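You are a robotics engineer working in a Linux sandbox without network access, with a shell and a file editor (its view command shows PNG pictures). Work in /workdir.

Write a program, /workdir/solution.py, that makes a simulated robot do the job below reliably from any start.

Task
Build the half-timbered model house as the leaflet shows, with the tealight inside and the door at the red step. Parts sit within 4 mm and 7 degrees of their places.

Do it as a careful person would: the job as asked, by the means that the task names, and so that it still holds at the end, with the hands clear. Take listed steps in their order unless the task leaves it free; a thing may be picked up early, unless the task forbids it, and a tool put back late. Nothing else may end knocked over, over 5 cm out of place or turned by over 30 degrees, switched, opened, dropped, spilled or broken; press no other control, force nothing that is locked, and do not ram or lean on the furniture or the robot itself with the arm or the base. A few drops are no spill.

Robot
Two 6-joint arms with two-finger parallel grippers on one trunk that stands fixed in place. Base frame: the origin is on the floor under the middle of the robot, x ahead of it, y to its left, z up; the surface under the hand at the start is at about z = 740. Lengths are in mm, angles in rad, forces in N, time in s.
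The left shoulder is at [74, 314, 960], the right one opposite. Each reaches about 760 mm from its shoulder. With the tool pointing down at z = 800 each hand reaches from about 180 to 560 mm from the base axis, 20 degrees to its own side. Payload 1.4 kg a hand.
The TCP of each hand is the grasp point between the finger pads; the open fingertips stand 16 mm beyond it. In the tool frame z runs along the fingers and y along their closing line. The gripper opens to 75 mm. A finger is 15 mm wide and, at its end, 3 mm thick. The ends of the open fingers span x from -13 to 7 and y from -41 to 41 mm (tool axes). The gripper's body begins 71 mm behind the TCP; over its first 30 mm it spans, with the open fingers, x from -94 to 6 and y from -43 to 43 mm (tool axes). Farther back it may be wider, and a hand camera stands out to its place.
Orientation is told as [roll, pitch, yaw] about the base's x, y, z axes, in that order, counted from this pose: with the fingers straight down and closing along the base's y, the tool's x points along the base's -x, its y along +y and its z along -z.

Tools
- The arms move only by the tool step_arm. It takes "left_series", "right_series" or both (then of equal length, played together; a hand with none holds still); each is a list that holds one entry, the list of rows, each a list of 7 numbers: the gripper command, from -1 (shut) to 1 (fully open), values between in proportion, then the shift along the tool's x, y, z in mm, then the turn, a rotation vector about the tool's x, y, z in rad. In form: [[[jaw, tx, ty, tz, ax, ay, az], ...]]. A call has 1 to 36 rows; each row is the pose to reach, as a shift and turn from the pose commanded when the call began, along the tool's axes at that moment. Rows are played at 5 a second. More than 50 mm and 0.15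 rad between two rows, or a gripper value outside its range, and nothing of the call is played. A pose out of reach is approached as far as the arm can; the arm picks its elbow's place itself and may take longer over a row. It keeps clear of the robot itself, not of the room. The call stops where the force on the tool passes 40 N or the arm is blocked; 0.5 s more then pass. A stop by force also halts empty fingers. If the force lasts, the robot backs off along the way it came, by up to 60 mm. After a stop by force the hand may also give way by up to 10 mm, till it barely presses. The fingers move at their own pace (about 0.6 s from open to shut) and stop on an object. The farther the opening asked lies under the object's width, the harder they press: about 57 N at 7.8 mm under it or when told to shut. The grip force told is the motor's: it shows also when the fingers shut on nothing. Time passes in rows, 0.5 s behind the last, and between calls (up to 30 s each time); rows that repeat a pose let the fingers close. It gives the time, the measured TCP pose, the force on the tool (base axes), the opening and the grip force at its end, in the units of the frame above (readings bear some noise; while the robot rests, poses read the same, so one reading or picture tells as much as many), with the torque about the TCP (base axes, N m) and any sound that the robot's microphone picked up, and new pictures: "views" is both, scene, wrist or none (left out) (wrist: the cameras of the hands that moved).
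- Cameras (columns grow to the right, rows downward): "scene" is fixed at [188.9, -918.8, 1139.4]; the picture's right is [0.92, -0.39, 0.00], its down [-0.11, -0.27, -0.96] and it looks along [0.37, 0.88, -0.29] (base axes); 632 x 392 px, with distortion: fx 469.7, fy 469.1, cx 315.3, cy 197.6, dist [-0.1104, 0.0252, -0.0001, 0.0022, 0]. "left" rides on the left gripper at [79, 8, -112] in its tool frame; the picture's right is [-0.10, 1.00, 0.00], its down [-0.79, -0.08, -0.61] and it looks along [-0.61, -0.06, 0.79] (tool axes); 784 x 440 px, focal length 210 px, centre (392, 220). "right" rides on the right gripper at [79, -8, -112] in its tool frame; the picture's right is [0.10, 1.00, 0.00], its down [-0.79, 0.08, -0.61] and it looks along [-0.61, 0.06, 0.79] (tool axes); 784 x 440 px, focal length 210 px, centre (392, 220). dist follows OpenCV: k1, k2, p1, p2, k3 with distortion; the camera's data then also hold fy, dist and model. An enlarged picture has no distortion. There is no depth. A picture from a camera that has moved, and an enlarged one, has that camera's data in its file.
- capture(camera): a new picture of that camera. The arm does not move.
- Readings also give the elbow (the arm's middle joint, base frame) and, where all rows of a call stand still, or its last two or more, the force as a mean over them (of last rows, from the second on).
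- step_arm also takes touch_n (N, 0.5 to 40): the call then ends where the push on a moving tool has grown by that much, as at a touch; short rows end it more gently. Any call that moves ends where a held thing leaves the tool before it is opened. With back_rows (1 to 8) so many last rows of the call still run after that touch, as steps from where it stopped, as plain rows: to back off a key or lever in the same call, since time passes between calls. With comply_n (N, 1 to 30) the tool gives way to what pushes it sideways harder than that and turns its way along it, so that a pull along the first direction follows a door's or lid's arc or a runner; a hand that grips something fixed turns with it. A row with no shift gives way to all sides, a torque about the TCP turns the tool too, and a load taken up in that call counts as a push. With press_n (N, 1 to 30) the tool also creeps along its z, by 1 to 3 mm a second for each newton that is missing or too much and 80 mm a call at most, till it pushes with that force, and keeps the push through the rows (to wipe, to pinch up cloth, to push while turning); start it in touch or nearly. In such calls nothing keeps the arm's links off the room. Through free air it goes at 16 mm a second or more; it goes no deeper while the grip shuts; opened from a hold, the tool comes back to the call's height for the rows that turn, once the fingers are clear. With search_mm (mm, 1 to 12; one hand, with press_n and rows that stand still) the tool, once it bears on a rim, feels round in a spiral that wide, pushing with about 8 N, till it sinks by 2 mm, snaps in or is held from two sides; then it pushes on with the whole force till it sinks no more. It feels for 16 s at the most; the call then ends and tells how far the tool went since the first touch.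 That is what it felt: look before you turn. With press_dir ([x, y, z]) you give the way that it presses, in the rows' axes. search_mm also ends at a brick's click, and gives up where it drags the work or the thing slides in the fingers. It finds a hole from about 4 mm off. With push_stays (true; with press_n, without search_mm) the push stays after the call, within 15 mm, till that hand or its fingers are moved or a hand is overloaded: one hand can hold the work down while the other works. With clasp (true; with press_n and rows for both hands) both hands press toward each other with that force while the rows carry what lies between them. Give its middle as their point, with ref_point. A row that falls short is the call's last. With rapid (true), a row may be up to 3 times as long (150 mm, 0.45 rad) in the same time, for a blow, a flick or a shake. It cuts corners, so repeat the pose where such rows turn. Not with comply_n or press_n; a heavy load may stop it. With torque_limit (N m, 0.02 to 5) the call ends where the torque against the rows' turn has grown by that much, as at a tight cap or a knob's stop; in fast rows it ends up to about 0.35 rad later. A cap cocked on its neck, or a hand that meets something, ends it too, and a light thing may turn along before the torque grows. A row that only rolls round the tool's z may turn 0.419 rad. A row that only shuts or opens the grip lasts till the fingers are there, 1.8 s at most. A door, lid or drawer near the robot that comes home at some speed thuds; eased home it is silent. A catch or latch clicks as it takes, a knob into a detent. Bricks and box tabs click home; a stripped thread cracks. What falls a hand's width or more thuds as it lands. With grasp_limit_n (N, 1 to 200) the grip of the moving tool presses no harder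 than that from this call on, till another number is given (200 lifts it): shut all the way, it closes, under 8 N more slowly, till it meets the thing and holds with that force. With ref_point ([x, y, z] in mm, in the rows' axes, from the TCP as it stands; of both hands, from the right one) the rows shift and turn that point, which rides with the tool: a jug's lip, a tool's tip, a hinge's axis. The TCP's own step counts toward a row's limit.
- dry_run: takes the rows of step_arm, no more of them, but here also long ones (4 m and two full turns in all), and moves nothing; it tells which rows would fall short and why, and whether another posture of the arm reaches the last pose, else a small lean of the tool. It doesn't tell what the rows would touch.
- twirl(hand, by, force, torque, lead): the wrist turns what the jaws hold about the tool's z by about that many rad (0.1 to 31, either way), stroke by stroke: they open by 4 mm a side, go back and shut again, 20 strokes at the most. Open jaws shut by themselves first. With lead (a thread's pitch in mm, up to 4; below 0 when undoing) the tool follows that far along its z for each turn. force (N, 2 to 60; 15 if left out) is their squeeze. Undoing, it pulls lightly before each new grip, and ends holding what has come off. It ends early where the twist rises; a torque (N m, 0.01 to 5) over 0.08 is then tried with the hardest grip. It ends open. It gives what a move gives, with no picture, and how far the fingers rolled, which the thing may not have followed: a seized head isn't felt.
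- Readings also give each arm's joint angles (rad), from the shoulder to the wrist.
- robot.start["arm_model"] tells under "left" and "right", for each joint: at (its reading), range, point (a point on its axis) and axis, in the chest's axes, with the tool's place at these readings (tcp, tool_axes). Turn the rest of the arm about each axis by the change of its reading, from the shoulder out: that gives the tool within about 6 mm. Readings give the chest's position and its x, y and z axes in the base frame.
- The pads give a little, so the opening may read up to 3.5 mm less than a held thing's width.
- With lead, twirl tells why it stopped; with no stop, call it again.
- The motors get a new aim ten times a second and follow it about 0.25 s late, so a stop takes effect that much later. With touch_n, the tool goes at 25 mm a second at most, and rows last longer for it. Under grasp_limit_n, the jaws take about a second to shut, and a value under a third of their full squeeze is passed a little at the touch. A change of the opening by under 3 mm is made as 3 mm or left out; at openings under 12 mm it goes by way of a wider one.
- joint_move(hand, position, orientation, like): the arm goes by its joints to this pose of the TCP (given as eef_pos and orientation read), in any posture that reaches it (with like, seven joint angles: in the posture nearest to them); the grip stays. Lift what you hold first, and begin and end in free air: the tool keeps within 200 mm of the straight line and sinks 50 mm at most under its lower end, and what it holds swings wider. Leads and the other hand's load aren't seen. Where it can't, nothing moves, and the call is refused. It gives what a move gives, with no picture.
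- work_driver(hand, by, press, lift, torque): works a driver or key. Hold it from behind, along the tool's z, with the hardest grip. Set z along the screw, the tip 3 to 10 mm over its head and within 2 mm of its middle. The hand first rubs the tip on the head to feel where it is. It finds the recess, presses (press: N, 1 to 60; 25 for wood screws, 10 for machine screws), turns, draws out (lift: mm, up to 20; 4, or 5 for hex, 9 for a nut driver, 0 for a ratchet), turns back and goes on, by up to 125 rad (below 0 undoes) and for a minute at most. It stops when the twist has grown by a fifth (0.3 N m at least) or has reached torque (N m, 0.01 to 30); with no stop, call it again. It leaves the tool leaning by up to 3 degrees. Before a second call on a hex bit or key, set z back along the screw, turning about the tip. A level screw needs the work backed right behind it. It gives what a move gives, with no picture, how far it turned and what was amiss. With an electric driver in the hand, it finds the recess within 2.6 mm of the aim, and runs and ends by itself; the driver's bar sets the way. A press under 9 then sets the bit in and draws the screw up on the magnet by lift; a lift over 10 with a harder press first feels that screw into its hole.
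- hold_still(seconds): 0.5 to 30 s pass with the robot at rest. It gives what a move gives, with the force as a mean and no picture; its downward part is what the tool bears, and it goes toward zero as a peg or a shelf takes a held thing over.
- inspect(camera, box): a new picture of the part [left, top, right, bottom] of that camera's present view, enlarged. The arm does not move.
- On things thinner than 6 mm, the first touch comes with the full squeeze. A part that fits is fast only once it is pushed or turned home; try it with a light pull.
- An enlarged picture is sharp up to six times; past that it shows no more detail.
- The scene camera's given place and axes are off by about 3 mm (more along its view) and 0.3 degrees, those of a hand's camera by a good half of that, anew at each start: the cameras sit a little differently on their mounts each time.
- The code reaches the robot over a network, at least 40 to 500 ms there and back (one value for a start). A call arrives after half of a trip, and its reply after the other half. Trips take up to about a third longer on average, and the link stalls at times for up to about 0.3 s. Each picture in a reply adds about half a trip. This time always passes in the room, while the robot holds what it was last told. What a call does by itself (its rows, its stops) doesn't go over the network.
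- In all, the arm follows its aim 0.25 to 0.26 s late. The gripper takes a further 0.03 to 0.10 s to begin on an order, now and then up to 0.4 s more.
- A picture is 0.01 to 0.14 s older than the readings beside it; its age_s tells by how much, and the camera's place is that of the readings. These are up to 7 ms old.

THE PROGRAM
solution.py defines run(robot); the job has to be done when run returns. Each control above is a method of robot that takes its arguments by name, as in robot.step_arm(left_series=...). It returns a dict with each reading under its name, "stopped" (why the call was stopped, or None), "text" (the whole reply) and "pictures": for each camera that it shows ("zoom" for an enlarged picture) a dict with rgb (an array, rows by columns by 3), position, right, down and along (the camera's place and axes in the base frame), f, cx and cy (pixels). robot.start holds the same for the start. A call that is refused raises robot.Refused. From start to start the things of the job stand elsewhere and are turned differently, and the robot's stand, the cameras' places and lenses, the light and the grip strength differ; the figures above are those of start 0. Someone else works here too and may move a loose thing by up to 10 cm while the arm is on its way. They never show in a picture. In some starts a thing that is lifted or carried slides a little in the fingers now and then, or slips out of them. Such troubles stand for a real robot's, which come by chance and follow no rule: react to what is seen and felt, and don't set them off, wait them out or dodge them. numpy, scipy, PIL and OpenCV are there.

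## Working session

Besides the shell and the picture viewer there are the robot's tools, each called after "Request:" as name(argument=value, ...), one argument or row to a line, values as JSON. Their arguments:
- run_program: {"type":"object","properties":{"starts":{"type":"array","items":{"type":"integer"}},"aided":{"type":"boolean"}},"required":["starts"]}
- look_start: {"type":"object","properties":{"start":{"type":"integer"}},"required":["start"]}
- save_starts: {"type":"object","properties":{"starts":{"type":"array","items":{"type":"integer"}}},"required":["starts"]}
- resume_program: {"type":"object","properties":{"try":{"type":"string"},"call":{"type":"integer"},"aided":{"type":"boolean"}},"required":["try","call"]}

Start 0 reads:
time_s: 0.0
left_eef_pos: [219.5, 513.4, 1001.5]
left_orientation: [0.014, 0.002, 0.005]
left_force: [-0.2, -0.3, 0.2]
left_moment: [0.04, 0.0, -0.02]
left_width: 75.1
left_grasp_force: 0.0
left_joint angles: [-0.803, 0.082, 0.0, 1.656, 1.396, 1.583, -0.798]
left_elbow: [89.2, 329.8, 1222.9]
right_eef_pos: [267.2, -48.4, 962.1]
right_orientation: [0.007, 0.004, 0.005]
right_force: [-0.6, 0.8, -0.4]
right_moment: [0.0, -0.02, -0.01]
right_width: 75.1
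right_grasp_force: 0.0
right_joint angles: [0.782, 0.319, 0.0, 1.525, 1.295, 1.562, 0.777]
right_elbow: [133.1, -226.9, 1210.9]
chest position: [-0.0, -0.0, 960.0]
chest axes: [[1.0, 0.0004, 0.0], [-0.0004, 1.0, 0.0], [0.0, 0.0, 1.0]]
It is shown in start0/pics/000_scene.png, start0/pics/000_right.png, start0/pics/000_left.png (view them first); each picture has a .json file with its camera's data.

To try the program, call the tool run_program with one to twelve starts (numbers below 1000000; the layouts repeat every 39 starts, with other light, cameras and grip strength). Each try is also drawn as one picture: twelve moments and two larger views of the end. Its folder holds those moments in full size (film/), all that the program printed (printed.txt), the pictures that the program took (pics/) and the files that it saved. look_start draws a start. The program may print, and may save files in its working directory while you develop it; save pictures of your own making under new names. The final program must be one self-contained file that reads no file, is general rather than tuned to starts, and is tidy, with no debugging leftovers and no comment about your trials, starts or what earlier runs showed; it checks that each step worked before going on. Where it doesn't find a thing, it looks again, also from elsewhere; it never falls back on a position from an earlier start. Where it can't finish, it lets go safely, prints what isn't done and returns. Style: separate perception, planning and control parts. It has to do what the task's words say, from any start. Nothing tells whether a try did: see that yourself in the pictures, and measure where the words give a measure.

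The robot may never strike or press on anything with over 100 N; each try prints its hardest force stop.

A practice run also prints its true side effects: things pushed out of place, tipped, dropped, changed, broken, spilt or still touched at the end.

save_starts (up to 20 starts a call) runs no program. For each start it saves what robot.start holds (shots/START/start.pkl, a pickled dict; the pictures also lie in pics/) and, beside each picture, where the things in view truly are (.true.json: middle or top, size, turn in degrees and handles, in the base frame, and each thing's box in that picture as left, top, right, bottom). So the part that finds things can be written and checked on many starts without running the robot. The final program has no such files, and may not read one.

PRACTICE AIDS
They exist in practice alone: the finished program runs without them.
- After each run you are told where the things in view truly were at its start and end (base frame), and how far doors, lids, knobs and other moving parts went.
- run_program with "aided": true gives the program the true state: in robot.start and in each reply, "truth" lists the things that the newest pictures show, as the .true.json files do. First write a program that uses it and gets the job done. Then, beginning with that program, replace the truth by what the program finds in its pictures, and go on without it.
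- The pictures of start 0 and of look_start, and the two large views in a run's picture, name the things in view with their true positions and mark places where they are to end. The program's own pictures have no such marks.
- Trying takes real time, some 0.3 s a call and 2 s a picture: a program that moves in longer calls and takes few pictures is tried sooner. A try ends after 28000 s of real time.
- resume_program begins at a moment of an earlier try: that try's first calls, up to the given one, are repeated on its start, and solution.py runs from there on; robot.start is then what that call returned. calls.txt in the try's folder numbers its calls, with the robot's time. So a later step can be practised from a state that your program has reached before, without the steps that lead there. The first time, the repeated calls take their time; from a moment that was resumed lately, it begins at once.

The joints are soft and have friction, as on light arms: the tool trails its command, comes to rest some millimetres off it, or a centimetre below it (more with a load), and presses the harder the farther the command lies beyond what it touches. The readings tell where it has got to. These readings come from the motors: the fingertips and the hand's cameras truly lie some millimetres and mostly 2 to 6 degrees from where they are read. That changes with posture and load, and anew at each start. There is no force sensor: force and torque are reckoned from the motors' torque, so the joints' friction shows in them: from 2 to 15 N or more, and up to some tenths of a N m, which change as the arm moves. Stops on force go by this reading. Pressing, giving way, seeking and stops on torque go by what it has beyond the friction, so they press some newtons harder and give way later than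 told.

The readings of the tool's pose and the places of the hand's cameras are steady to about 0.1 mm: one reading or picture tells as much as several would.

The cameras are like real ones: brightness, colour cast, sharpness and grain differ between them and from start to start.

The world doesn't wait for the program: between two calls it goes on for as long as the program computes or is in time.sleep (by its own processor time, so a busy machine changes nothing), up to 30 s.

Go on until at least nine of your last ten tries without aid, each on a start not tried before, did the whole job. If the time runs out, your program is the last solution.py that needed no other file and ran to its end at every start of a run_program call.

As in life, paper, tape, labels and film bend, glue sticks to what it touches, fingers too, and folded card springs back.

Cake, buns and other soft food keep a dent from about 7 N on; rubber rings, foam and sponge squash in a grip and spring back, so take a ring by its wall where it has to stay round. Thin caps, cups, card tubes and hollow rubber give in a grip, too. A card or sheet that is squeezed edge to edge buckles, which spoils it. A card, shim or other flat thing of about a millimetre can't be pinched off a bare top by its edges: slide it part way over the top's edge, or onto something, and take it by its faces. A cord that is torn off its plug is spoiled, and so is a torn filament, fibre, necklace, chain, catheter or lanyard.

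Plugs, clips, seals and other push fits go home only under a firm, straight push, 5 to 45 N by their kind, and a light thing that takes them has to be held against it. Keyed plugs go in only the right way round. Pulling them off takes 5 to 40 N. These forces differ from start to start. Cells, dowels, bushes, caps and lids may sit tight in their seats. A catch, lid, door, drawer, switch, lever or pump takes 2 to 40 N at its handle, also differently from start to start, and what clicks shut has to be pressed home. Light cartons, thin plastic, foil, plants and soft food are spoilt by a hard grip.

```bash
cd /workdir; ls -laR . | head -50; cat start0/pics/*.json; nproc; free -g; python3 -V
```

```text
.:
total 16
drwxr-xr-x  4 agent agent 4096 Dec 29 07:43 .
drwxr-xr-x 22 root  root  4096 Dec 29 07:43 ..
drwxr-xr-x  2 agent agent 4096 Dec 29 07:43 pics
drwxr-xr-x  3 agent agent 4096 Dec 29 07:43 start0

./pics:
total 8
drwxr-xr-x 2 agent agent 4096 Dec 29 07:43 .
drwxr-xr-x 4 agent agent 4096 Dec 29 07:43 ..

./start0:
total 12
drwxr-xr-x 3 agent agent 4096 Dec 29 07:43 .
drwxr-xr-x 4 agent agent 4096 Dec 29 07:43 ..
drwxr-xr-x 2 agent agent 4096 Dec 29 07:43 pics

./start0/pics:
total 1260
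drwxr-xr-x 2 agent agent   4096 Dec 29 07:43 .
drwxr-xr-x 3 agent agent   4096 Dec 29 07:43 ..
-rw-r--r-- 1 agent agent    195 Jan  1  1970 000_left.json
-rw-r--r-- 1 agent agent 456113 Jan  1  1970 000_left.png
-rw-r--r-- 1 agent agent    196 Jan  1  1970 000_right.json
-rw-r--r-- 1 agent agent 483516 Jan  1  1970 000_right.png
-rw-r--r-- 1 agent agent    276 Jan  1  1970 000_scene.json
-rw-r--r-- 1 agent agent 323120 Jan  1  1970 000_scene.png
{"position": [141.1, 519.2, 1114.4], "right": [0.0926, 0.9956, 0.0136], "down": [0.7889, -0.0818, 0.609], "along": [0.6074, -0.0456, -0.793], "f": 210.1, "cx": 392.0, "cy": 220.0, "age_s": 0.019}{"position": [188.6, -57.2, 1074.7], "right": [-0.1023, 0.9947, 0.0082], "down": [0.7891, 0.0761, 0.6096], "along": [0.6058, 0.0688, -0.7927], "f": 210.1, "cx": 392.0, "cy": 220.0, "age_s": 0.029}{"position": [188.9, -918.8, 1139.4], "right": [0.9223, -0.3865, 0.0], "down": [-0.1131, -0.2699, -0.9562], "along": [0.3696, 0.8819, -0.2926], "f": 469.7, "cx": 315.3, "cy": 197.6, "fy": 469.1, "dist": [-0.1104, 0.0252, -0.0001, 0.0022, 0], "model": "radial", "age_s": 0.117}2
               total        used        free      shared  buff/cache   available
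Mem:               3           0           3           0           0           3
Swap:              0           0           0
Python 3.13.15
```

View /workdir/start0/pics/000_scene.png

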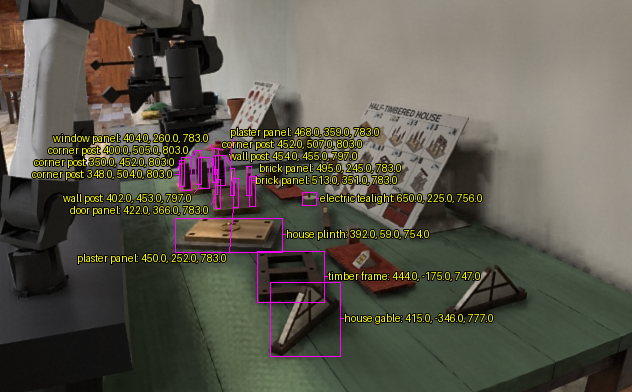

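View /workdir/start0/pics/000_right.png

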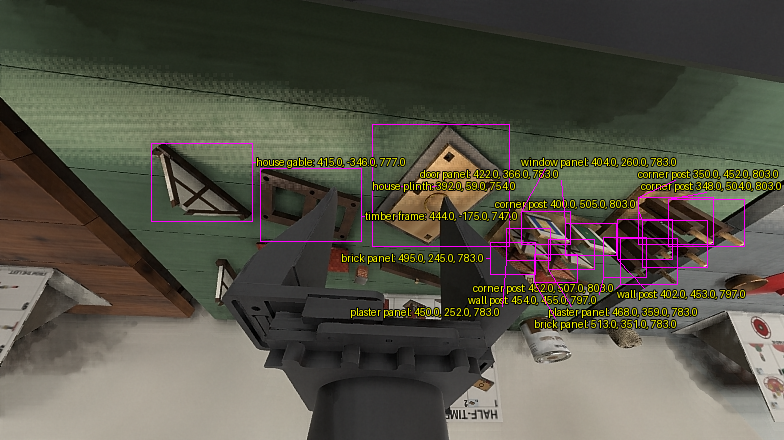

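View /workdir/start0/pics/000_left.png

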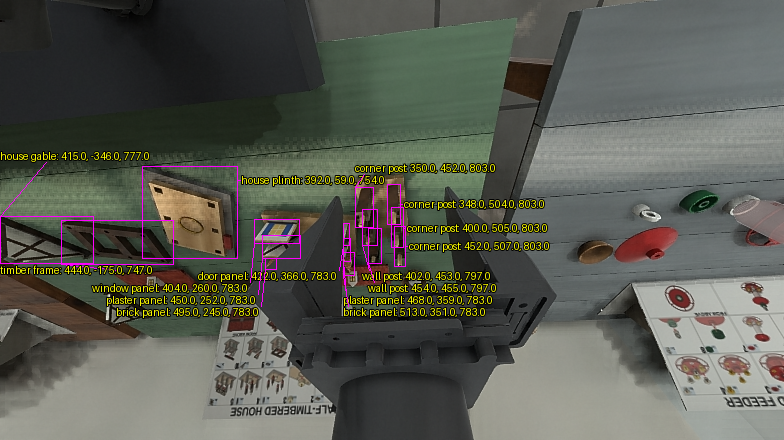

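Request:
save_starts(
  starts=[0,1,2,3,4,5,6,7,8,9,10,11,12,13,14,15,16,17,18,19],
)

```text
shots/0: start.pkl, pics/000_scene.true.json, pics/000_right.true.json, pics/000_left.true.json
shots/1: start.pkl, pics/000_scene.true.json, pics/000_right.true.json, pics/000_left.true.json
shots/2: start.pkl, pics/000_scene.true.json, pics/000_right.true.json, pics/000_left.true.json
shots/3: start.pkl, pics/000_scene.true.json, pics/000_right.true.json, pics/000_left.true.json
shots/4: start.pkl, pics/000_scene.true.json, pics/000_right.true.json, pics/000_left.true.json
shots/5: start.pkl, pics/000_scene.true.json, pics/000_right.true.json, pics/000_left.true.json
shots/6: start.pkl, pics/000_scene.true.json, pics/000_right.true.json, pics/000_left.true.json
shots/7: start.pkl, pics/000_scene.true.json, pics/000_right.true.json, pics/000_left.true.json
shots/8: start.pkl, pics/000_scene.true.json, pics/000_right.true.json, pics/000_left.true.json
shots/9: start.pkl, pics/000_scene.true.json, pics/000_right.true.json, pics/000_left.true.json
shots/10: start.pkl, pics/000_scene.true.json, pics/000_right.true.json, pics/000_left.true.json
shots/11: start.pkl, pics/000_scene.true.json, pics/000_right.true.json, pics/000_left.true.json
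shots/12: start.pkl, pics/000_scene.true.json, pics/000_right.true.json, pics/000_left.true.json
shots/13: start.pkl, pics/000_scene.true.json, pics/000_right.true.json, pics/000_left.true.json
shots/14: start.pkl, pics/000_scene.true.json, pics/000_right.true.json, pics/000_left.true.json
shots/15: start.pkl, pics/000_scene.true.json, pics/000_right.true.json, pics/000_left.true.json
shots/16: start.pkl, pics/000_scene.true.json, pics/000_right.true.json, pics/000_left.true.json
shots/17: start.pkl, pics/000_scene.true.json, pics/000_right.true.json, pics/000_left.true.json
shots/18: start.pkl, pics/000_scene.true.json, pics/000_right.true.json, pics/000_left.true.json
shots/19: start.pkl, pics/000_scene.true.json, pics/000_right.true.json, pics/000_left.true.json
```

Request:
look_start(
  start=1,
)

```text
time_s: 0.0
left_eef_pos: [258.8, 590.6, 962.3]
left_orientation: [0.019, 0.003, 0.006]
left_force: [-0.5, 0.0, -0.2]
left_moment: [0.03, 0.02, -0.02]
left_width: 75.1
left_grasp_force: 0.0
left_joint angles: [-0.867, 0.403, 0.0, 1.41, 1.316, 1.587, -0.864]
left_elbow: [140.1, 394.0, 1203.0]
right_eef_pos: [270.9, -22.4, 960.7]
right_orientation: [0.005, 0.005, 0.005]
right_force: [-0.5, -0.1, 0.5]
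right_moment: [-0.02, 0.0, 0.0]
right_width: 75.1
right_grasp_force: 0.1
right_joint angles: [0.826, 0.408, 0.0, 1.408, 1.325, 1.564, 0.82]
right_elbow: [145.0, -208.0, 1202.0]
chest position: [-0.0, -0.1, 960.0]
chest axes: [[1.0, 0.0004, 0.0], [-0.0004, 1.0, 0.0], [0.0, 0.0, 1.0]]
pictures: runs/002_start1/pics/000_scene.png, runs/002_start1/pics/000_right.png, runs/002_start1/pics/000_left.png
```

Request:
save_starts(
  starts=[20,21,22,23,24,25,26,27,28,29,30,31,32,33,34,35,36,37,38,39],
)

```text
shots/20: start.pkl, pics/000_scene.true.json, pics/000_right.true.json, pics/000_left.true.json
shots/21: start.pkl, pics/000_scene.true.json, pics/000_right.true.json, pics/000_left.true.json
shots/22: start.pkl, pics/000_scene.true.json, pics/000_right.true.json, pics/000_left.true.json
shots/23: start.pkl, pics/000_scene.true.json, pics/000_right.true.json, pics/000_left.true.json
shots/24: start.pkl, pics/000_scene.true.json, pics/000_right.true.json, pics/000_left.true.json
shots/25: start.pkl, pics/000_scene.true.json, pics/000_right.true.json, pics/000_left.true.json
shots/26: start.pkl, pics/000_scene.true.json, pics/000_right.true.json, pics/000_left.true.json
shots/27: start.pkl, pics/000_scene.true.json, pics/000_right.true.json, pics/000_left.true.json
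shots/28: start.pkl, pics/000_scene.true.json, pics/000_right.true.json, pics/000_left.true.json
shots/29: start.pkl, pics/000_scene.true.json, pics/000_right.true.json, pics/000_left.true.json
shots/30: start.pkl, pics/000_scene.true.json, pics/000_right.true.json, pics/000_left.true.json
shots/31: start.pkl, pics/000_scene.true.json, pics/000_right.true.json, pics/000_left.true.json
shots/32: start.pkl, pics/000_scene.true.json, pics/000_right.true.json, pics/000_left.true.json
shots/33: start.pkl, pics/000_scene.true.json, pics/000_right.true.json, pics/000_left.true.json
shots/34: start.pkl, pics/000_scene.true.json, pics/000_right.true.json, pics/000_left.true.json
shots/35: start.pkl, pics/000_scene.true.json, pics/000_right.true.json, pics/000_left.true.json
shots/36: start.pkl, pics/000_scene.true.json, pics/000_right.true.json, pics/000_left.true.json
shots/37: start.pkl, pics/000_scene.true.json, pics/000_right.true.json, pics/000_left.true.json
shots/38: start.pkl, pics/000_scene.true.json, pics/000_right.true.json, pics/000_left.true.json
shots/39: start.pkl, pics/000_scene.true.json, pics/000_right.true.json, pics/000_left.true.json
```

```bash
cd /workdir; ls shots/0 shots/0/pics; for f in shots/0/pics/*.true.json; do echo $f; cat $f; echo; done; python3 -c "
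import pickle
s=pickle.load(open('shots/0/start.pkl','rb'))
for k,v in s.items():
    if k!='pictures': print(k,':',v)
print({k:list(v.keys()) for k,v in s['pictures'].items()})
"; pip list 2>/dev/null
```

```text
shots/0:
pics
start.pkl

shots/0/pics:
000_left.json
000_left.png
000_left.true.json
000_right.json
000_right.png
000_right.true.json
000_scene.json
000_scene.png
000_scene.true.json
shots/0/pics/000_left.true.json
{"time_s": 0.0, "things": [{"name": "house plinth", "centre": [392.0, 59.0, 754.0], "size": [210.0, 150.0, 28.0], "yaw": 152.0, "tilt": 0, "foot_top_z": [740.0, 768.0], "box": [142, 166, 237, 258]}, {"name": "electric tealight", "centre": [650.0, 225.0, 756.0], "size": [38.0, 38.0, 33.0], "yaw": -153.0, "tilt": 0, "foot_top_z": [740.0, 773.0]}, {"name": "corner post", "centre": [348.0, 504.0, 803.0], "size": [20.0, 20.0, 114.0], "yaw": 2.0, "tilt": 0, "foot_top_z": [746.0, 860.0], "box": [387, 184, 400, 224]}, {"name": "corner post", "centre": [400.0, 505.0, 803.0], "size": [20.0, 20.0, 114.0], "yaw": -88.0, "tilt": 0, "foot_top_z": [746.0, 860.0], "box": [391, 207, 403, 247]}, {"name": "corner post", "centre": [452.0, 507.0, 803.0], "size": [20.0, 20.0, 114.0], "yaw": 2.0, "tilt": 0, "foot_top_z": [746.0, 860.0], "box": [394, 226, 405, 266]}, {"name": "corner post", "centre": [350.0, 452.0, 803.0], "size": [20.0, 20.0, 114.0], "yaw": -88.0, "tilt": 0, "foot_top_z": [746.0, 860.0], "box": [355, 187, 373, 227]}, {"name": "wall post", "centre": [402.0, 453.0, 797.0], "size": [20.0, 20.0, 102.0], "yaw": 2.0, "tilt": 0, "foot_top_z": [746.0, 848.0], "box": [362, 209, 377, 245]}, {"name": "wall post", "centre": [454.0, 455.0, 797.0], "size": [20.0, 20.0, 102.0], "yaw": -88.0, "tilt": 0, "foot_top_z": [746.0, 848.0], "box": [368, 228, 381, 263]}, {"name":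 "door panel", "centre": [422.0, 366.0, 783.0], "size": [62.0, 6.0, 77.0], "yaw": -100.0, "tilt": 0, "foot_top_z": [744.0, 821.0], "box": [343, 223, 349, 245]}, {"name": "window panel", "centre": [404.0, 260.0, 783.0], "size": [62.0, 6.0, 77.0], "yaw": -100.0, "tilt": 0, "foot_top_z": [744.0, 821.0], "box": [254, 219, 299, 243]}, {"name": "plaster panel", "centre": [468.0, 359.0, 783.0], "size": [62.0, 6.0, 77.0], "yaw": -100.0, "tilt": 0, "foot_top_z": [744.0, 821.0], "box": [343, 238, 350, 261]}, {"name": "plaster panel", "centre": [450.0, 252.0, 783.0], "size": [62.0, 6.0, 77.0], "yaw": -100.0, "tilt": 0, "foot_top_z": [744.0, 821.0], "box": [262, 235, 300, 258]}, {"name": "brick panel", "centre": [513.0, 351.0, 783.0], "size": [77.0, 6.0, 77.0], "yaw": -100.0, "tilt": 0, "foot_top_z": [744.0, 821.0], "box": [343, 252, 354, 275]}, {"name": "brick panel", "centre": [495.0, 245.0, 783.0], "size": [77.0, 6.0, 77.0], "yaw": -100.0, "tilt": 0, "foot_top_z": [744.0, 821.0], "box": [265, 258, 276, 269]}, {"name": "timber frame", "centre": [444.0, -175.0, 747.0], "size": [170.0, 110.0, 15.0], "yaw": -105.0, "tilt": 0, "foot_top_z": [740.0, 755.0], "box": [61, 220, 173, 264]}, {"name": "house gable", "centre": [415.0, -346.0, 777.0], "size": [20.0, 160.0, 74.0], "yaw": 125.0, "tilt": 0, "foot_top_z": [740.0, 814.0], "box": [0, 216, 93, 263]}]}
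shots/0/pics/000_right.true.json
{"time_s": 0.0, "things": [{"name": "house plinth", "centre": [392.0, 59.0, 754.0], "size": [210.0, 150.0, 28.0], "yaw": 152.0, "tilt": 0, "foot_top_z": [740.0, 768.0], "box": [372, 124, 509, 246]}, {"name": "electric tealight", "centre": [650.0, 225.0, 756.0], "size": [38.0, 38.0, 33.0], "yaw": -153.0, "tilt": 0, "foot_top_z": [740.0, 773.0]}, {"name": "corner post", "centre": [348.0, 504.0, 803.0], "size": [20.0, 20.0, 114.0], "yaw": 2.0, "tilt": 0, "foot_top_z": [746.0, 860.0], "box": [668, 199, 744, 246]}, {"name": "corner post", "centre": [400.0, 505.0, 803.0], "size": [20.0, 20.0, 114.0], "yaw": -88.0, "tilt": 0, "foot_top_z": [746.0, 860.0], "box": [642, 220, 707, 267]}, {"name": "corner post", "centre": [452.0, 507.0, 803.0], "size": [20.0, 20.0, 114.0], "yaw": 2.0, "tilt": 0, "foot_top_z": [746.0, 860.0], "box": [620, 238, 677, 284]}, {"name": "corner post", "centre": [350.0, 452.0, 803.0], "size": [20.0, 20.0, 114.0], "yaw": -88.0, "tilt": 0, "foot_top_z": [746.0, 860.0], "box": [638, 197, 713, 244]}, {"name": "wall post", "centre": [402.0, 453.0, 797.0], "size": [20.0, 20.0, 102.0], "yaw": 2.0, "tilt": 0, "foot_top_z": [746.0, 848.0], "box": [617, 219, 672, 259]}, {"name": "wall post", "centre": [454.0, 455.0, 797.0], "size": [20.0, 20.0, 102.0], "yaw": -88.0, "tilt": 0, "foot_top_z": [746.0, 848.0], "box": [603, 237, 646, 277]}, {"name": "door panel", "centre": [422.0, 366.0, 783.0], "size": [62.0, 6.0, 77.0], "yaw": -100.0, "tilt": 0, "foot_top_z": [744.0, 821.0], "box": [565, 223, 616, 255]}, {"name": "window panel", "centre": [404.0, 260.0, 783.0], "size": [62.0, 6.0, 77.0], "yaw": -100.0, "tilt": 0, "foot_top_z": [744.0, 821.0], "box": [521, 211, 570, 244]}, {"name": "plaster panel", "centre": [468.0, 359.0, 783.0], "size":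 [62.0, 6.0, 77.0], "yaw": -100.0, "tilt": 0, "foot_top_z": [744.0, 821.0], "box": [548, 239, 594, 269]}, {"name": "plaster panel", "centre": [450.0, 252.0, 783.0], "size": [62.0, 6.0, 77.0], "yaw": -100.0, "tilt": 0, "foot_top_z": [744.0, 821.0], "box": [506, 228, 550, 260]}, {"name": "brick panel", "centre": [513.0, 351.0, 783.0], "size": [77.0, 6.0, 77.0], "yaw": -100.0, "tilt": 0, "foot_top_z": [744.0, 821.0], "box": [534, 254, 577, 282]}, {"name": "brick panel", "centre": [495.0, 245.0, 783.0], "size": [77.0, 6.0, 77.0], "yaw": -100.0, "tilt": 0, "foot_top_z": [744.0, 821.0], "box": [490, 242, 535, 274]}, {"name": "timber frame", "centre": [444.0, -175.0, 747.0], "size": [170.0, 110.0, 15.0], "yaw": -105.0, "tilt": 0, "foot_top_z": [740.0, 755.0], "box": [260, 168, 361, 241]}, {"name": "house gable", "centre": [415.0, -346.0, 777.0], "size": [20.0, 160.0, 74.0], "yaw": 125.0, "tilt": 0, "foot_top_z": [740.0, 814.0], "box": [151, 143, 252, 221]}]}
shots/0/pics/000_scene.true.json
{"time_s": 0.0, "things": [{"name": "house plinth", "centre": [392.0, 59.0, 754.0], "size": [210.0, 150.0, 28.0], "yaw": 152.0, "tilt": 0, "foot_top_z": [740.0, 768.0], "box": [175, 218, 282, 252]}, {"name": "electric tealight", "centre": [650.0, 225.0, 756.0], "size": [38.0, 38.0, 33.0], "yaw": -153.0, "tilt": 0, "foot_top_z": [740.0, 773.0], "box": [302, 192, 316, 205]}, {"name": "corner post", "centre": [348.0, 504.0, 803.0], "size": [20.0, 20.0, 114.0], "yaw": 2.0, "tilt": 0, "foot_top_z": [746.0, 860.0], "box": [179, 160, 184, 186]}, {"name": "corner post", "centre": [400.0, 505.0, 803.0], "size": [20.0, 20.0, 114.0], "yaw": -88.0, "tilt": 0, "foot_top_z": [746.0, 860.0], "box": [195, 150, 201, 184]}, {"name": "corner post", "centre": [452.0, 507.0, 803.0], "size": [20.0, 20.0, 114.0],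 "yaw": 2.0, "tilt": 0, "foot_top_z": [746.0, 860.0], "box": [212, 148, 218, 182]}, {"name": "corner post", "centre": [350.0, 452.0, 803.0], "size": [20.0, 20.0, 114.0], "yaw": -88.0, "tilt": 0, "foot_top_z": [746.0, 860.0], "box": [181, 157, 191, 190]}, {"name": "wall post", "centre": [402.0, 453.0, 797.0], "size": [20.0, 20.0, 102.0], "yaw": 2.0, "tilt": 0, "foot_top_z": [746.0, 848.0], "box": [198, 157, 209, 188]}, {"name": "wall post", "centre": [454.0, 455.0, 797.0], "size": [20.0, 20.0, 102.0], "yaw": -88.0, "tilt": 0, "foot_top_z": [746.0, 848.0], "box": [215, 155, 225, 185]}, {"name": "door panel", "centre": [422.0, 366.0, 783.0], "size": [62.0, 6.0, 77.0], "yaw": -100.0, "tilt": 0, "foot_top_z": [744.0, 821.0], "box": [215, 169, 217, 194]}, {"name": "window panel", "centre": [404.0, 260.0, 783.0], "size": [62.0, 6.0, 77.0], "yaw": -100.0, "tilt": 0, "foot_top_z": [744.0, 821.0], "box": [215, 179, 220, 208]}, {"name": "plaster panel", "centre": [468.0, 359.0, 783.0], "size": [62.0, 6.0, 77.0], "yaw": -100.0, "tilt": 0, "foot_top_z": [744.0, 821.0], "box": [230, 168, 234, 195]}, {"name": "plaster panel", "centre": [450.0, 252.0, 783.0], "size": [62.0, 6.0, 77.0], "yaw": -100.0, "tilt": 0, "foot_top_z": [744.0, 821.0], "box": [233, 178, 238, 207]}, {"name": "brick panel", "centre": [513.0, 351.0, 783.0], "size": [77.0, 6.0, 77.0], "yaw": -100.0, "tilt": 0, "foot_top_z": [744.0, 821.0], "box": [246, 166, 251, 195]}, {"name": "brick panel", "centre": [495.0, 245.0, 783.0], "size": [77.0, 6.0, 77.0], "yaw": -100.0, "tilt": 0, "foot_top_z": [744.0, 821.0], "box": [249, 176, 255, 206]}, {"name": "timber frame", "centre": [444.0, -175.0, 747.0], "size": [170.0, 110.0, 15.0], "yaw": -105.0, "tilt": 0, "foot_top_z": [740.0, 755.0], "box": [257, 251, 324, 302]}, {"name": "house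 gable", "centre": [415.0, -346.0, 777.0], "size": [20.0, 160.0, 74.0], "yaw": 125.0, "tilt": 0, "foot_top_z": [740.0, 814.0], "box": [270, 282, 340, 356]}]}
stopped : None
text : time_s: 0.0
left_eef_pos: [219.5, 513.4, 1001.5]
left_orientation: [0.014, 0.002, 0.005]
left_force: [-0.2, -0.3, 0.2]
left_moment: [0.04, 0.0, -0.02]
left_width: 75.1
left_grasp_force: 0.0
left_joint angles: [-0.803, 0.082, 0.0, 1.656, 1.396, 1.583, -0.798]
left_elbow: [89.2, 329.8, 1222.9]
right_eef_pos: [267.2, -48.4, 962.1]
right_orientation: [0.007, 0.004, 0.005]
right_force: [-0.6, 0.8, -0.4]
right_moment: [0.0, -0.02, -0.01]
right_width: 75.1
right_grasp_force: 0.0
right_joint angles: [0.782, 0.319, 0.0, 1.525, 1.295, 1.562, 0.777]
right_elbow: [133.1, -226.9, 1210.9]
chest position: [-0.0, -0.0, 960.0]
chest axes: [[1.0, 0.0004, 0.0], [-0.0004, 1.0, 0.0], [0.0, 0.0, 1.0]]
time_s : 0.0
left_eef_pos : [219.5, 513.4, 1001.5]
left_orientation : [0.014, 0.002, 0.005]
left_force : [-0.2, -0.3, 0.2]
left_moment : [0.04, 0.0, -0.02]
left_width : 75.1
left_grasp_force : 0.0
left_joint angles : [-0.803, 0.082, 0.0, 1.656, 1.396, 1.583, -0.798]
left_elbow : [89.2, 329.8, 1222.9]
right_eef_pos : [267.2, -48.4, 962.1]
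right_orientation : [0.007, 0.004, 0.005]
right_force : [-0.6, 0.8, -0.4]
right_moment : [0.0, -0.02, -0.01]
right_width : 75.1
right_grasp_force : 0.0
right_joint angles : [0.782, 0.319, 0.0, 1.525, 1.295, 1.562, 0.777]
right_elbow : [133.1, -226.9, 1210.9]
chest position : [-0.0, -0.0, 960.0]
chest axes : [[1.0, 0.0004, 0.0], [-0.0004, 1.0, 0.0], [0.0, 0.0, 1.0]]
arm_model : {'left': {'at': [-0.80233, 0.08186, 0.0, 1.65562, 1.39574, 1.58266, -0.79674], 'range': [[-2.58309, 3.01942], [-1.53589, 2.05949], [0.0, 0.0], [0.03491, 3.05433], [-1.53589, 1.53589], [0.03491, 3.10669], [-2.05949, 2.05949]], 'point': [[60.0, 300.0, -40.9], [73.9, 314.4, 0.0], [73.9, 314.4, 0.0], [88.9, 329.9, 263.1], [263.7, 510.7, 281.6], [291.6, 539.6, 208.0], [264.1, 511.7, 172.3]], 'axis': [[0.0, 0.0, -1.0], [-0.719, 0.695, 0.0], [0.0, 0.0, 0.0], [-0.719, 0.695, 0.0], [-0.719, 0.695, 0.0], [0.695, 0.719, 0.0084], [0.0026, -0.0142, 0.9999]], 'slides': [False, False, False, False, False, False, False], 'tcp': [219.7, 513.3, 41.5], 'tool_axes': [[-1.0, -0.0056, 0.0026], [-0.0056, 0.9999, 0.0143], [-0.0026, 0.0142, -0.9999]]}, 'right': {'at': [0.78278, 0.31974, 0.0, 1.52489, 1.29434, 1.56242, 0.7772], 'range': [[-2.58309, 3.01942], [-1.53589, 2.05949], [0.0, 0.0], [0.03491, 3.05433], [-1.53589, 1.53589], [0.03491, 3.10669], [-2.05949, 2.05949]], 'point': [[60.0, -300.0, -40.9], [74.2, -285.9, 0.0], [74.2, -285.9, 0.0], [133.0, -227.4, 250.6], [311.7, -49.6, 242.2], [339.9, -21.6, 168.3], [311.7, -49.2, 132.9]], 'axis': [[0.0, 0.0, 1.0], [-0.7052, 0.709, 0.0], [0.0, 0.0, 0.0], [-0.7052, 0.709, 0.0], [-0.7052, 0.709, 0.0], [-0.709, -0.7052, -0.0027], [-0.004, 0.0078, -1.0]], 'slides': [False, False, False, False, False, False, False], 'tcp': [267.2, -48.4, 2.0], 'tool_axes': [[-1.0, -0.0056, 0.0039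], [-0.0055, 1.0, 0.0078], [-0.004, 0.0078, -1.0]]}}
{'scene': ['position', 'right', 'down', 'along', 'f', 'cx', 'cy', 'fy', 'dist', 'model', 'age_s', 'rgb'], 'right': ['position', 'right', 'down', 'along', 'f', 'cx', 'cy', 'age_s', 'rgb'], 'left': ['position', 'right', 'down', 'along', 'f', 'cx', 'cy', 'age_s', 'rgb']}
```

View /workdir/runs/002_start1/pics/000_scene.png

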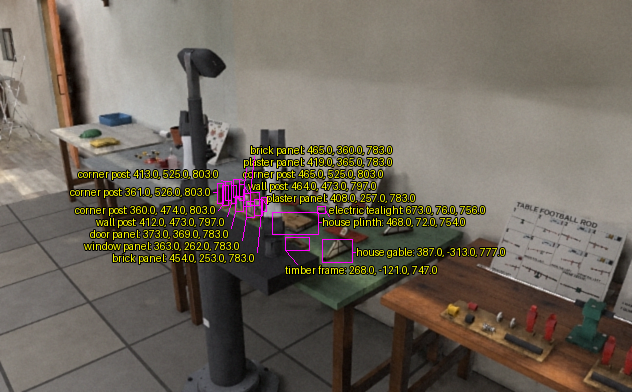

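```bash
cd /workdir; pip list 2>/dev/null; python3 -c "import cv2,scipy,numpy;print(cv2.__version__,scipy.__version__,numpy.__version__)"; which gcc g++ cc; cat > /tmp/a.py <<'E'
import json,pickle,glob
for s in range(40):
    th={}
    for c in ['scene','left','right']:
        for t in json.load(open(f'shots/{s}/pics/000_{c}.true.json'))['things']:
            th[(t['name'],tuple(t['centre']))]=t
    st=pickle.load(open(f'shots/{s}/start.pkl','rb'))
    sc=st['pictures']['scene']
    print(s,'cam',sc['position'],round(sc['f']),sc['rgb'].shape,'L',st['left_eef_pos'],'R',st['right_eef_pos'],st['chest position'],st['pictures']['left']['f'],st['pictures']['left']['rgb'].shape)
    print('    ','; '.join(f"{t['name']} {[int(x) for x in t['centre']]} {int(t['yaw'])}" for k,t in th.items() if 'post' not in k[0] and ('panel' not in k[0] or 'door' in k[0] or 'roof' in k[0])))
E
python3 /tmp/a.py
```

```text
4.12.0 1.16.1 2.3.5
0 cam [ 188.9 -918.8 1139.4] 470 (392, 632, 3) L [219.5, 513.4, 1001.5] R [267.2, -48.4, 962.1] [-0.0, -0.0, 960.0] 210.1 (440, 784, 3)
     house plinth [392, 59, 754] 152; electric tealight [650, 225, 756] -153; door panel [422, 366, 783] -100; timber frame [444, -175, 747] -105; house gable [415, -346, 777] 125
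1 cam [ -929.8 -1545.4  1663.5] 480 (392, 632, 3) L [258.8, 590.6, 962.3] R [270.9, -22.4, 960.7] [-0.0, -0.1, 960.0] 210.1 (440, 784, 3)
     house plinth [468, 72, 754] -84; electric tealight [673, 76, 756] -119; door panel [373, 369, 783] -96; timber frame [268, -121, 747] -6; house gable [387, -313, 777] 90
2 cam [ 161.3 -892.9 1341.9] 400 (392, 632, 3) L [243.8, 486.2, 961.2] R [252.5, -99.5, 1007.4] [0.1, 0.3, 960.2] 210.1 (440, 784, 3)
     house plinth [451, 59, 754] -31; electric tealight [651, 208, 756] -125; door panel [455, 362, 783] -86; timber frame [477, -200, 747] -126; house gable [435, -397, 777] -106
3 cam [ -61.1  811.2 1099.2] 480 (392, 632, 3) L [327.4, 223.6, 960.4] R [266.1, -64.8, 960.7] [-0.2, -0.1, 960.1] 210.1 (440, 784, 3)
     house plinth [420, 5, 754] -84; electric tealight [670, 74, 756] -133; door panel [454, 294, 783] -92; timber frame [418, -215, 747] 33; house gable [391, -388, 777] -44
4 cam [ 256.2  857.6 1125.6] 480 (392, 632, 3) L [352.2, 182.8, 961.1] R [267.3, -73.5, 1012.8] [0.0, 0.1, 960.0] 210.1 (440, 784, 3)
     house plinth [459, -28, 754] -86; electric tealight [637, 145, 756] -167; door panel [475, 254, 783] -89; timber frame [483, -271, 747] -72; house gable [314, -503, 777] -26
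5 cam [-574.5 1340.2 1556.6] 480 (392, 632, 3) L [243.9, 486.0, 1017.2] R [267.0, -61.1, 961.7] [0.0, 0.1, 960.1] 210.1 (440, 784, 3)
     house plinth [353, 11, 754] 72; electric tealight [500, 72, 756] -165; door panel [445, 313, 783] -92; timber frame [340, -253, 747] -14; house gable [444, -388, 777] -93
6 cam [-134.8  722.3 1326.7] 437 (392, 632, 3) L [253.7, 475.5, 1023.0] R [321.5, -94.4, 961.1] [-0.1, 0.1, 959.9] 210.1 (440, 784, 3)
     house plinth [436, 19, 754] -95; electric tealight [681, 3, 756] -149; door panel [430, 317, 783] -88; timber frame [306, -185, 747] 8; house gable [358, -366, 777] 25
7 cam [  -6.6 -976.6 1166.7] 480 (392, 632, 3) L [271.7, 447.4, 959.4] R [350.8, -181.0, 961.4] [-0.0, 0.0, 960.1] 210.1 (440, 784, 3)
     house plinth [436, -87, 754] 26; electric tealight [668, -28, 756] 111; door panel [465, 202, 783] -93; timber frame [317, -319, 747] 60; house gable [619, -368, 777] 9
8 cam [ -124.5 -1256.5  1232.9] 480 (392, 632, 3) L [266.9, 457.6, 960.5] R [302.6, -137.4, 960.9] [-0.1, 0.1, 960.0] 210.1 (440, 784, 3)
     house plinth [379, -22, 754] 16; electric tealight [646, -2, 756] 66; door panel [424, 260, 783] -85; timber frame [364, -269, 747] -158; house gable [368, -398, 777] -101
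9 cam [-730.5 1220.3 1438.9] 480 (392, 632, 3) L [261.8, 585.0, 962.2] R [267.3, -53.6, 962.6] [0.0, 0.0, 960.1] 210.1 (440, 784, 3)
     house plinth [431, 122, 754] -8; door panel [441, 394, 783] -85; timber frame [444, -172, 747] -81; house gable [731, -113, 777] -2; house gable [543, -391, 777] -9
10 cam [  104.8 -1018.4  1152.4] 480 (392, 632, 3) L [281.0, 435.5, 1007.1] R [352.1, -241.8, 980.7] [-0.2, -0.0, 960.1] 210.1 (440, 784, 3)
     house plinth [456, -92, 754] -95; electric tealight [578, 175, 756] 9; door panel [350, 201, 783] -85; timber frame [261, -276, 747] 130; house gable [481, -445, 777] -88
11 cam [-649.4 1750.  1707.2] 480 (392, 632, 3) L [267.8, 456.7, 1007.1] R [342.9, -194.9, 961.8] [-0.0, 0.2, 960.0] 210.1 (440, 784, 3)
     house plinth [371, -46, 754] 108; electric tealight [519, 38, 756] 5; door panel [449, 260, 783] -88; timber frame [505, -270, 747] -90; house gable [360, -335, 777] -139
12 cam [ -86.5 -927.5 1128.8] 459 (392, 632, 3) L [253.1, 476.4, 960.7] R [301.7, -143.9, 961.5] [0.1, -0.1, 960.0] 210.1 (440, 784, 3)
     house plinth [345, 2, 754] -108; electric tealight [554, 79, 756] 176; door panel [406, 311, 783] -93; timber frame [443, -264, 747] -1; house gable [359, -422, 777] 97
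13 cam [ 100.7 -920.6 1082.6] 480 (392, 632, 3) L [245.1, 484.2, 960.9] R [257.0, -95.4, 1011.2] [0.0, 0.1, 960.0] 210.1 (440, 784, 3)
     house plinth [353, 4, 754] -161; electric tealight [590, 133, 756] -118; door panel [427, 306, 783] -93; timber frame [407, -226, 747] 168; house gable [664, -317, 777] -165
14 cam [ 325.  -965.3 1064. ] 480 (392, 632, 3) L [257.5, 473.5, 981.0] R [321.5, -97.4, 961.0] [0.1, -0.1, 959.9] 210.1 (440, 784, 3)
     house plinth [478, -26, 754] -94; electric tealight [618, 56, 756] -164; door panel [457, 265, 783] -91; timber frame [289, -180, 747] -89; house gable [396, -410, 777] 121
15 cam [ 152.6 -976.5 1220.7] 430 (392, 632, 3) L [247.7, 482.5, 959.5] R [267.0, -70.0, 1008.7] [0.0, 0.0, 960.0] 210.1 (440, 784, 3)
     house plinth [467, 19, 754] -91; electric tealight [608, 62, 756] 80; door panel [453, 302, 783] -88; timber frame [412, -228, 747] 150; house gable [483, -388, 777] -104
16 cam [ -59.8  812.3 1241.2] 480 (392, 632, 3) L [273.9, 448.8, 1012.1] R [282.3, -177.5, 1025.9] [0.1, 0.1, 960.1] 210.1 (440, 784, 3)
     house plinth [379, -117, 754] -164; electric tealight [590, -27, 756] 16; door panel [445, 195, 783] -91; timber frame [311, -338, 747] 15; house gable [358, -457, 777] -87
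17 cam [ -12.  -914.5 1203.6] 456 (392, 632, 3) L [254.5, 472.8, 960.2] R [319.9, -90.7, 962.0] [0.0, -0.2, 959.9] 210.1 (440, 784, 3)
     house plinth [423, -5, 754] 99; electric tealight [618, 141, 756] -159; door panel [423, 296, 783] -90; timber frame [372, -288, 747] 32; house gable [595, -403, 777] -65
18 cam [  19.1 -835.3 1102.3] 480 (392, 632, 3) L [185.2, 526.6, 995.3] R [271.0, -20.8, 960.8] [0.2, -0.0, 960.2] 210.1 (440, 784, 3)
     house plinth [470, 110, 754] -90; electric tealight [605, 379, 756] -160; door panel [428, 407, 783] -84; timber frame [318, -203, 747] 174; house gable [494, -371, 777] 120
19 cam [ -186.6 -1236.9  1330.4] 480 (392, 632, 3) L [263.8, 458.5, 959.0] R [295.8, -152.5, 1024.4] [0.1, -0.1, 960.1] 210.1 (440, 784, 3)
     house plinth [314, -34, 754] 19; electric tealight [644, 47, 756] -7; door panel [401, 242, 783] -84; timber frame [434, -282, 747] -106; house gable [429, -429, 777] -80
20 cam [ 475.9  946.3 1148.1] 480 (392, 632, 3) L [283.0, 433.0, 961.3] R [287.4, -169.8, 998.6] [0.1, -0.1, 959.9] 210.1 (440, 784, 3)
     house plinth [501, -80, 754] -92; electric tealight [643, -66, 756] 4; door panel [496, 199, 783] -82; timber frame [360, -278, 747] -167; house gable [487, -429, 777] -100
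21 cam [ -14.6 1243.7 1433.1] 480 (392, 632, 3) L [238.4, 489.0, 959.8] R [266.7, -53.3, 961.2] [0.1, 0.0, 960.1] 210.1 (440, 784, 3)
     house plinth [260, 88, 754] -99; electric tealight [661, 159, 756] -66; door panel [402, 313, 783] -89; timber frame [343, -152, 747] -113; house gable [379, -324, 777] -116
22 cam [  98.7 -958.5 1146.3] 459 (392, 632, 3) L [277.4, 440.9, 960.9] R [298.2, -150.1, 995.7] [0.1, -0.1, 960.1] 210.1 (440, 784, 3)
     house plinth [369, -99, 754] -35; electric tealight [703, 69, 756] -132; door panel [388, 194, 783] -80; timber frame [331, -378, 747] -68; house gable [606, -446, 777] 164
23 cam [  39.2 -869.1 1290.3] 445 (392, 632, 3) L [254.6, 478.0, 959.6] R [300.9, -141.4, 1008.8] [-0.1, 0.0, 960.0] 210.1 (440, 784, 3)
     house plinth [462, 6, 754] -93; electric tealight [647, 64, 756] -61; door panel [442, 307, 783] -98; timber frame [413, -254, 747] -77; house gable [627, -420, 777] 62
24 cam [ 268.8 1029.7 1212.2] 480 (392, 632, 3) L [308.2, 321.3, 960.5] R [271.9, -21.0, 961.3] [0.1, 0.1, 960.0] 210.1 (440, 784, 3)
     house plinth [399, 154, 754] 177; electric tealight [630, 167, 756] 44; door panel [459, 410, 783] -91; timber frame [342, -102, 747] -98; house gable [604, -378, 777] 14
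25 cam [ -77.7 -915.2 1179.9] 480 (392, 632, 3) L [263.8, 463.8, 959.7] R [348.0, -184.1, 961.2] [0.2, 0.1, 959.8] 210.1 (440, 784, 3)
     house plinth [434, -9, 754] -177; electric tealight [663, 10, 756] 105; door panel [474, 266, 783] -92; timber frame [437, -262, 747] 1; house gable [506, -592, 777] 106
26 cam [ -158.4 -1210.9  1181.2] 480 (392, 632, 3) L [265.4, 457.3, 959.4] R [292.5, -159.4, 991.6] [-0.0, 0.0, 960.0] 210.1 (440, 784, 3)
     house plinth [509, -26, 754] -92; electric tealight [675, 188, 756] -21; door panel [489, 254, 783] -90; timber frame [401, -208, 747] -178; house gable [543, -348, 777] -174
27 cam [ -114.  -1133.1  1345.5] 480 (392, 632, 3) L [235.5, 498.3, 996.1] R [259.4, -82.2, 1018.7] [0.1, 0.1, 960.1] 210.1 (440, 784, 3)
     house plinth [371, 53, 754] 158; electric tealight [631, 240, 756] 157; door panel [417, 361, 783] -92; timber frame [349, -178, 747] -59; house gable [313, -410, 777] 149
28 cam [ 159.   941.  1182.9] 480 (392, 632, 3) L [355.0, 235.7, 959.3] R [265.9, -64.6, 960.4] [-0.0, 0.0, 960.0] 210.1 (440, 784, 3)
     house plinth [484, 8, 754] -97; electric tealight [652, 143, 756] 39; door panel [427, 298, 783] -87; timber frame [428, -243, 747] 112; house gable [593, -468, 777] -32
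29 cam [  -57.2 -1211.9  1340.1] 480 (392, 632, 3) L [251.9, 478.6, 994.9] R [266.1, -65.1, 961.6] [-0.1, -0.1, 959.9] 210.1 (440, 784, 3)
     house plinth [320, 78, 754] -95; electric tealight [659, 138, 756] -44; door panel [454, 268, 783] -90; timber frame [438, -273, 747] 172; house gable [642, -378, 777] 145
30 cam [-112.6  763.  1214.5] 480 (392, 632, 3) L [350.2, 183.1, 962.2] R [344.3, -192.6, 961.8] [0.3, 0.0, 959.9] 210.1 (440, 784, 3)
     house plinth [378, -65, 754] 164; electric tealight [551, 114, 756] -60; door panel [357, 220, 783] -79; timber frame [457, -274, 747] -91; house gable [388, -443, 777] -62
31 cam [ 202.6 -915.8 1259. ] 466 (392, 632, 3) L [261.7, 463.0, 1016.2] R [314.8, -108.1, 983.2] [-0.0, -0.2, 960.0] 210.1 (440, 784, 3)
     house plinth [459, -16, 754] 0; electric tealight [730, 42, 756] -119; door panel [421, 265, 783] -93; timber frame [473, -205, 747] -151; house gable [402, -404, 777] -46
32 cam [ -61.7 -911.5 1076. ] 480 (392, 632, 3) L [265.9, 458.0, 1014.5] R [347.9, -185.5, 960.1] [-0.1, -0.2, 960.1] 210.1 (440, 784, 3)
     house plinth [573, -100, 754] -88; electric tealight [761, -46, 756] 86; door panel [457, 197, 783] -84; timber frame [380, -74, 747] -84; house gable [720, -488, 777] 13
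33 cam [ -57.9  933.1 1199.9] 480 (392, 632, 3) L [286.8, 565.4, 961.5] R [266.5, -52.8, 961.3] [-0.0, 0.0, 960.0] 210.1 (440, 784, 3)
     house plinth [493, 10, 754] -97; electric tealight [647, 20, 756] 61; door panel [415, 297, 783] -90; timber frame [464, -249, 747] -88; house gable [446, -426, 777] -95
34 cam [  38.6 -957.1 1111.8] 455 (392, 632, 3) L [249.9, 479.7, 991.7] R [319.0, -94.9, 961.7] [0.0, -0.1, 959.8] 210.1 (440, 784, 3)
     house plinth [303, -6, 754] 153; electric tealight [659, 100, 756] -172; door panel [440, 294, 783] -83; timber frame [442, -226, 747] -90; house gable [401, -382, 777] -108
35 cam [-688.5 1194.  1459.9] 480 (392, 632, 3) L [246.2, 482.3, 959.6] R [306.7, -129.6, 961.8] [-0.0, 0.1, 960.2] 210.1 (440, 784, 3)
     house plinth [427, 26, 754] -18; electric tealight [649, 195, 756] 51; door panel [415, 300, 783] -80; timber frame [374, -182, 747] 162; house gable [361, -451, 777] -75
36 cam [ -81.1 -908.8 1083.4] 480 (392, 632, 3) L [278.0, 447.1, 959.9] R [370.0, -225.5, 961.1] [-0.0, -0.1, 960.0] 210.1 (440, 784, 3)
     house plinth [408, -54, 754] 173; electric tealight [606, 61, 756] 7; door panel [435, 208, 783] -92; timber frame [423, -267, 747] -70; house gable [289, -450, 777] -63
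37 cam [ 259.5 -930.4 1219.3] 459 (392, 632, 3) L [355.1, 254.4, 961.1] R [264.5, -62.2, 961.9] [-0.0, -0.1, 959.9] 210.1 (440, 784, 3)
     house plinth [468, 74, 754] 169; electric tealight [580, 255, 756] -107; door panel [378, 349, 783] -84; timber frame [409, -193, 747] -4; house gable [535, -424, 777] -62
38 cam [ 183.5 1027.6 1203.5] 439 (392, 632, 3) L [302.3, 294.4, 1005.9] R [270.5, -25.7, 962.8] [-0.1, -0.2, 960.1] 210.1 (440, 784, 3)
     house plinth [419, 106, 754] -108; electric tealight [599, 173, 756] 35; door panel [442, 417, 783] -89; timber frame [304, -153, 747] 1; house gable [706, -206, 777] -21
39 cam [ 122.5 -909.2 1078.2] 465 (392, 632, 3) L [219.2, 510.9, 960.7] R [267.2, -61.6, 985.6] [-0.0, 0.1, 960.2] 210.1 (440, 784, 3)
     house plinth [392, 59, 754] 152; electric tealight [650, 225, 756] -153; door panel [423, 366, 783] -100; timber frame [444, -175, 747] -105; house gable [415, -346, 777] 125which: no gcc in (/usr/local/sbin:/usr/local/bin:/usr/sbin:/usr/bin:/sbin:/bin)
which: no g++ in (/usr/local/sbin:/usr/local/bin:/usr/sbin:/usr/bin:/sbin:/bin)
which: no cc in (/usr/local/sbin:/usr/local/bin:/usr/sbin:/usr/bin:/sbin:/bin)
```

```bash
cd /workdir; mkdir -p v; python3 -c "
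import cv2,numpy as np
for s in [0,3,10,14]:
    im=cv2.imread(f'shots/{s}/pics/000_scene.png')
    cv2.imwrite(f'v/s{s}.png',cv2.resize(im,None,fx=2,fy=2,interpolation=cv2.INTER_CUBIC))
"
cat > solution.py <<'E'
import numpy as np
def run(robot):
    print(robot.start.get('truth'))
    r=robot.inspect(camera='scene', box=[350,90,480,235])
    print(r['text'], {k:(v if k!='rgb' else v.shape) for k,v in r['pictures']['zoom'].items()})
    r=robot.inspect(camera='scene', box=[360,95,470,165])
    r=robot.inspect(camera='scene', box=[335,135,455,205])
    r=robot.inspect(camera='scene', box=[335,170,440,235])
    r=robot.inspect(camera='scene', box=[170,140,320,235])
    r=robot.inspect(camera='scene', box=[170,200,320,300])
    r=robot.inspect(camera='scene', box=[250,190,420,300])
    r=robot.inspect(camera='scene', box=[250,250,420,360])
    r=robot.inspect(camera='right', box=[370,115,520,255])
    print(r['text'], {k:(v if k!='rgb' else v.shape) for k,v in r['pictures']['zoom'].items()})
    print(r.get('truth'))
E
```

```text
(no output)
```

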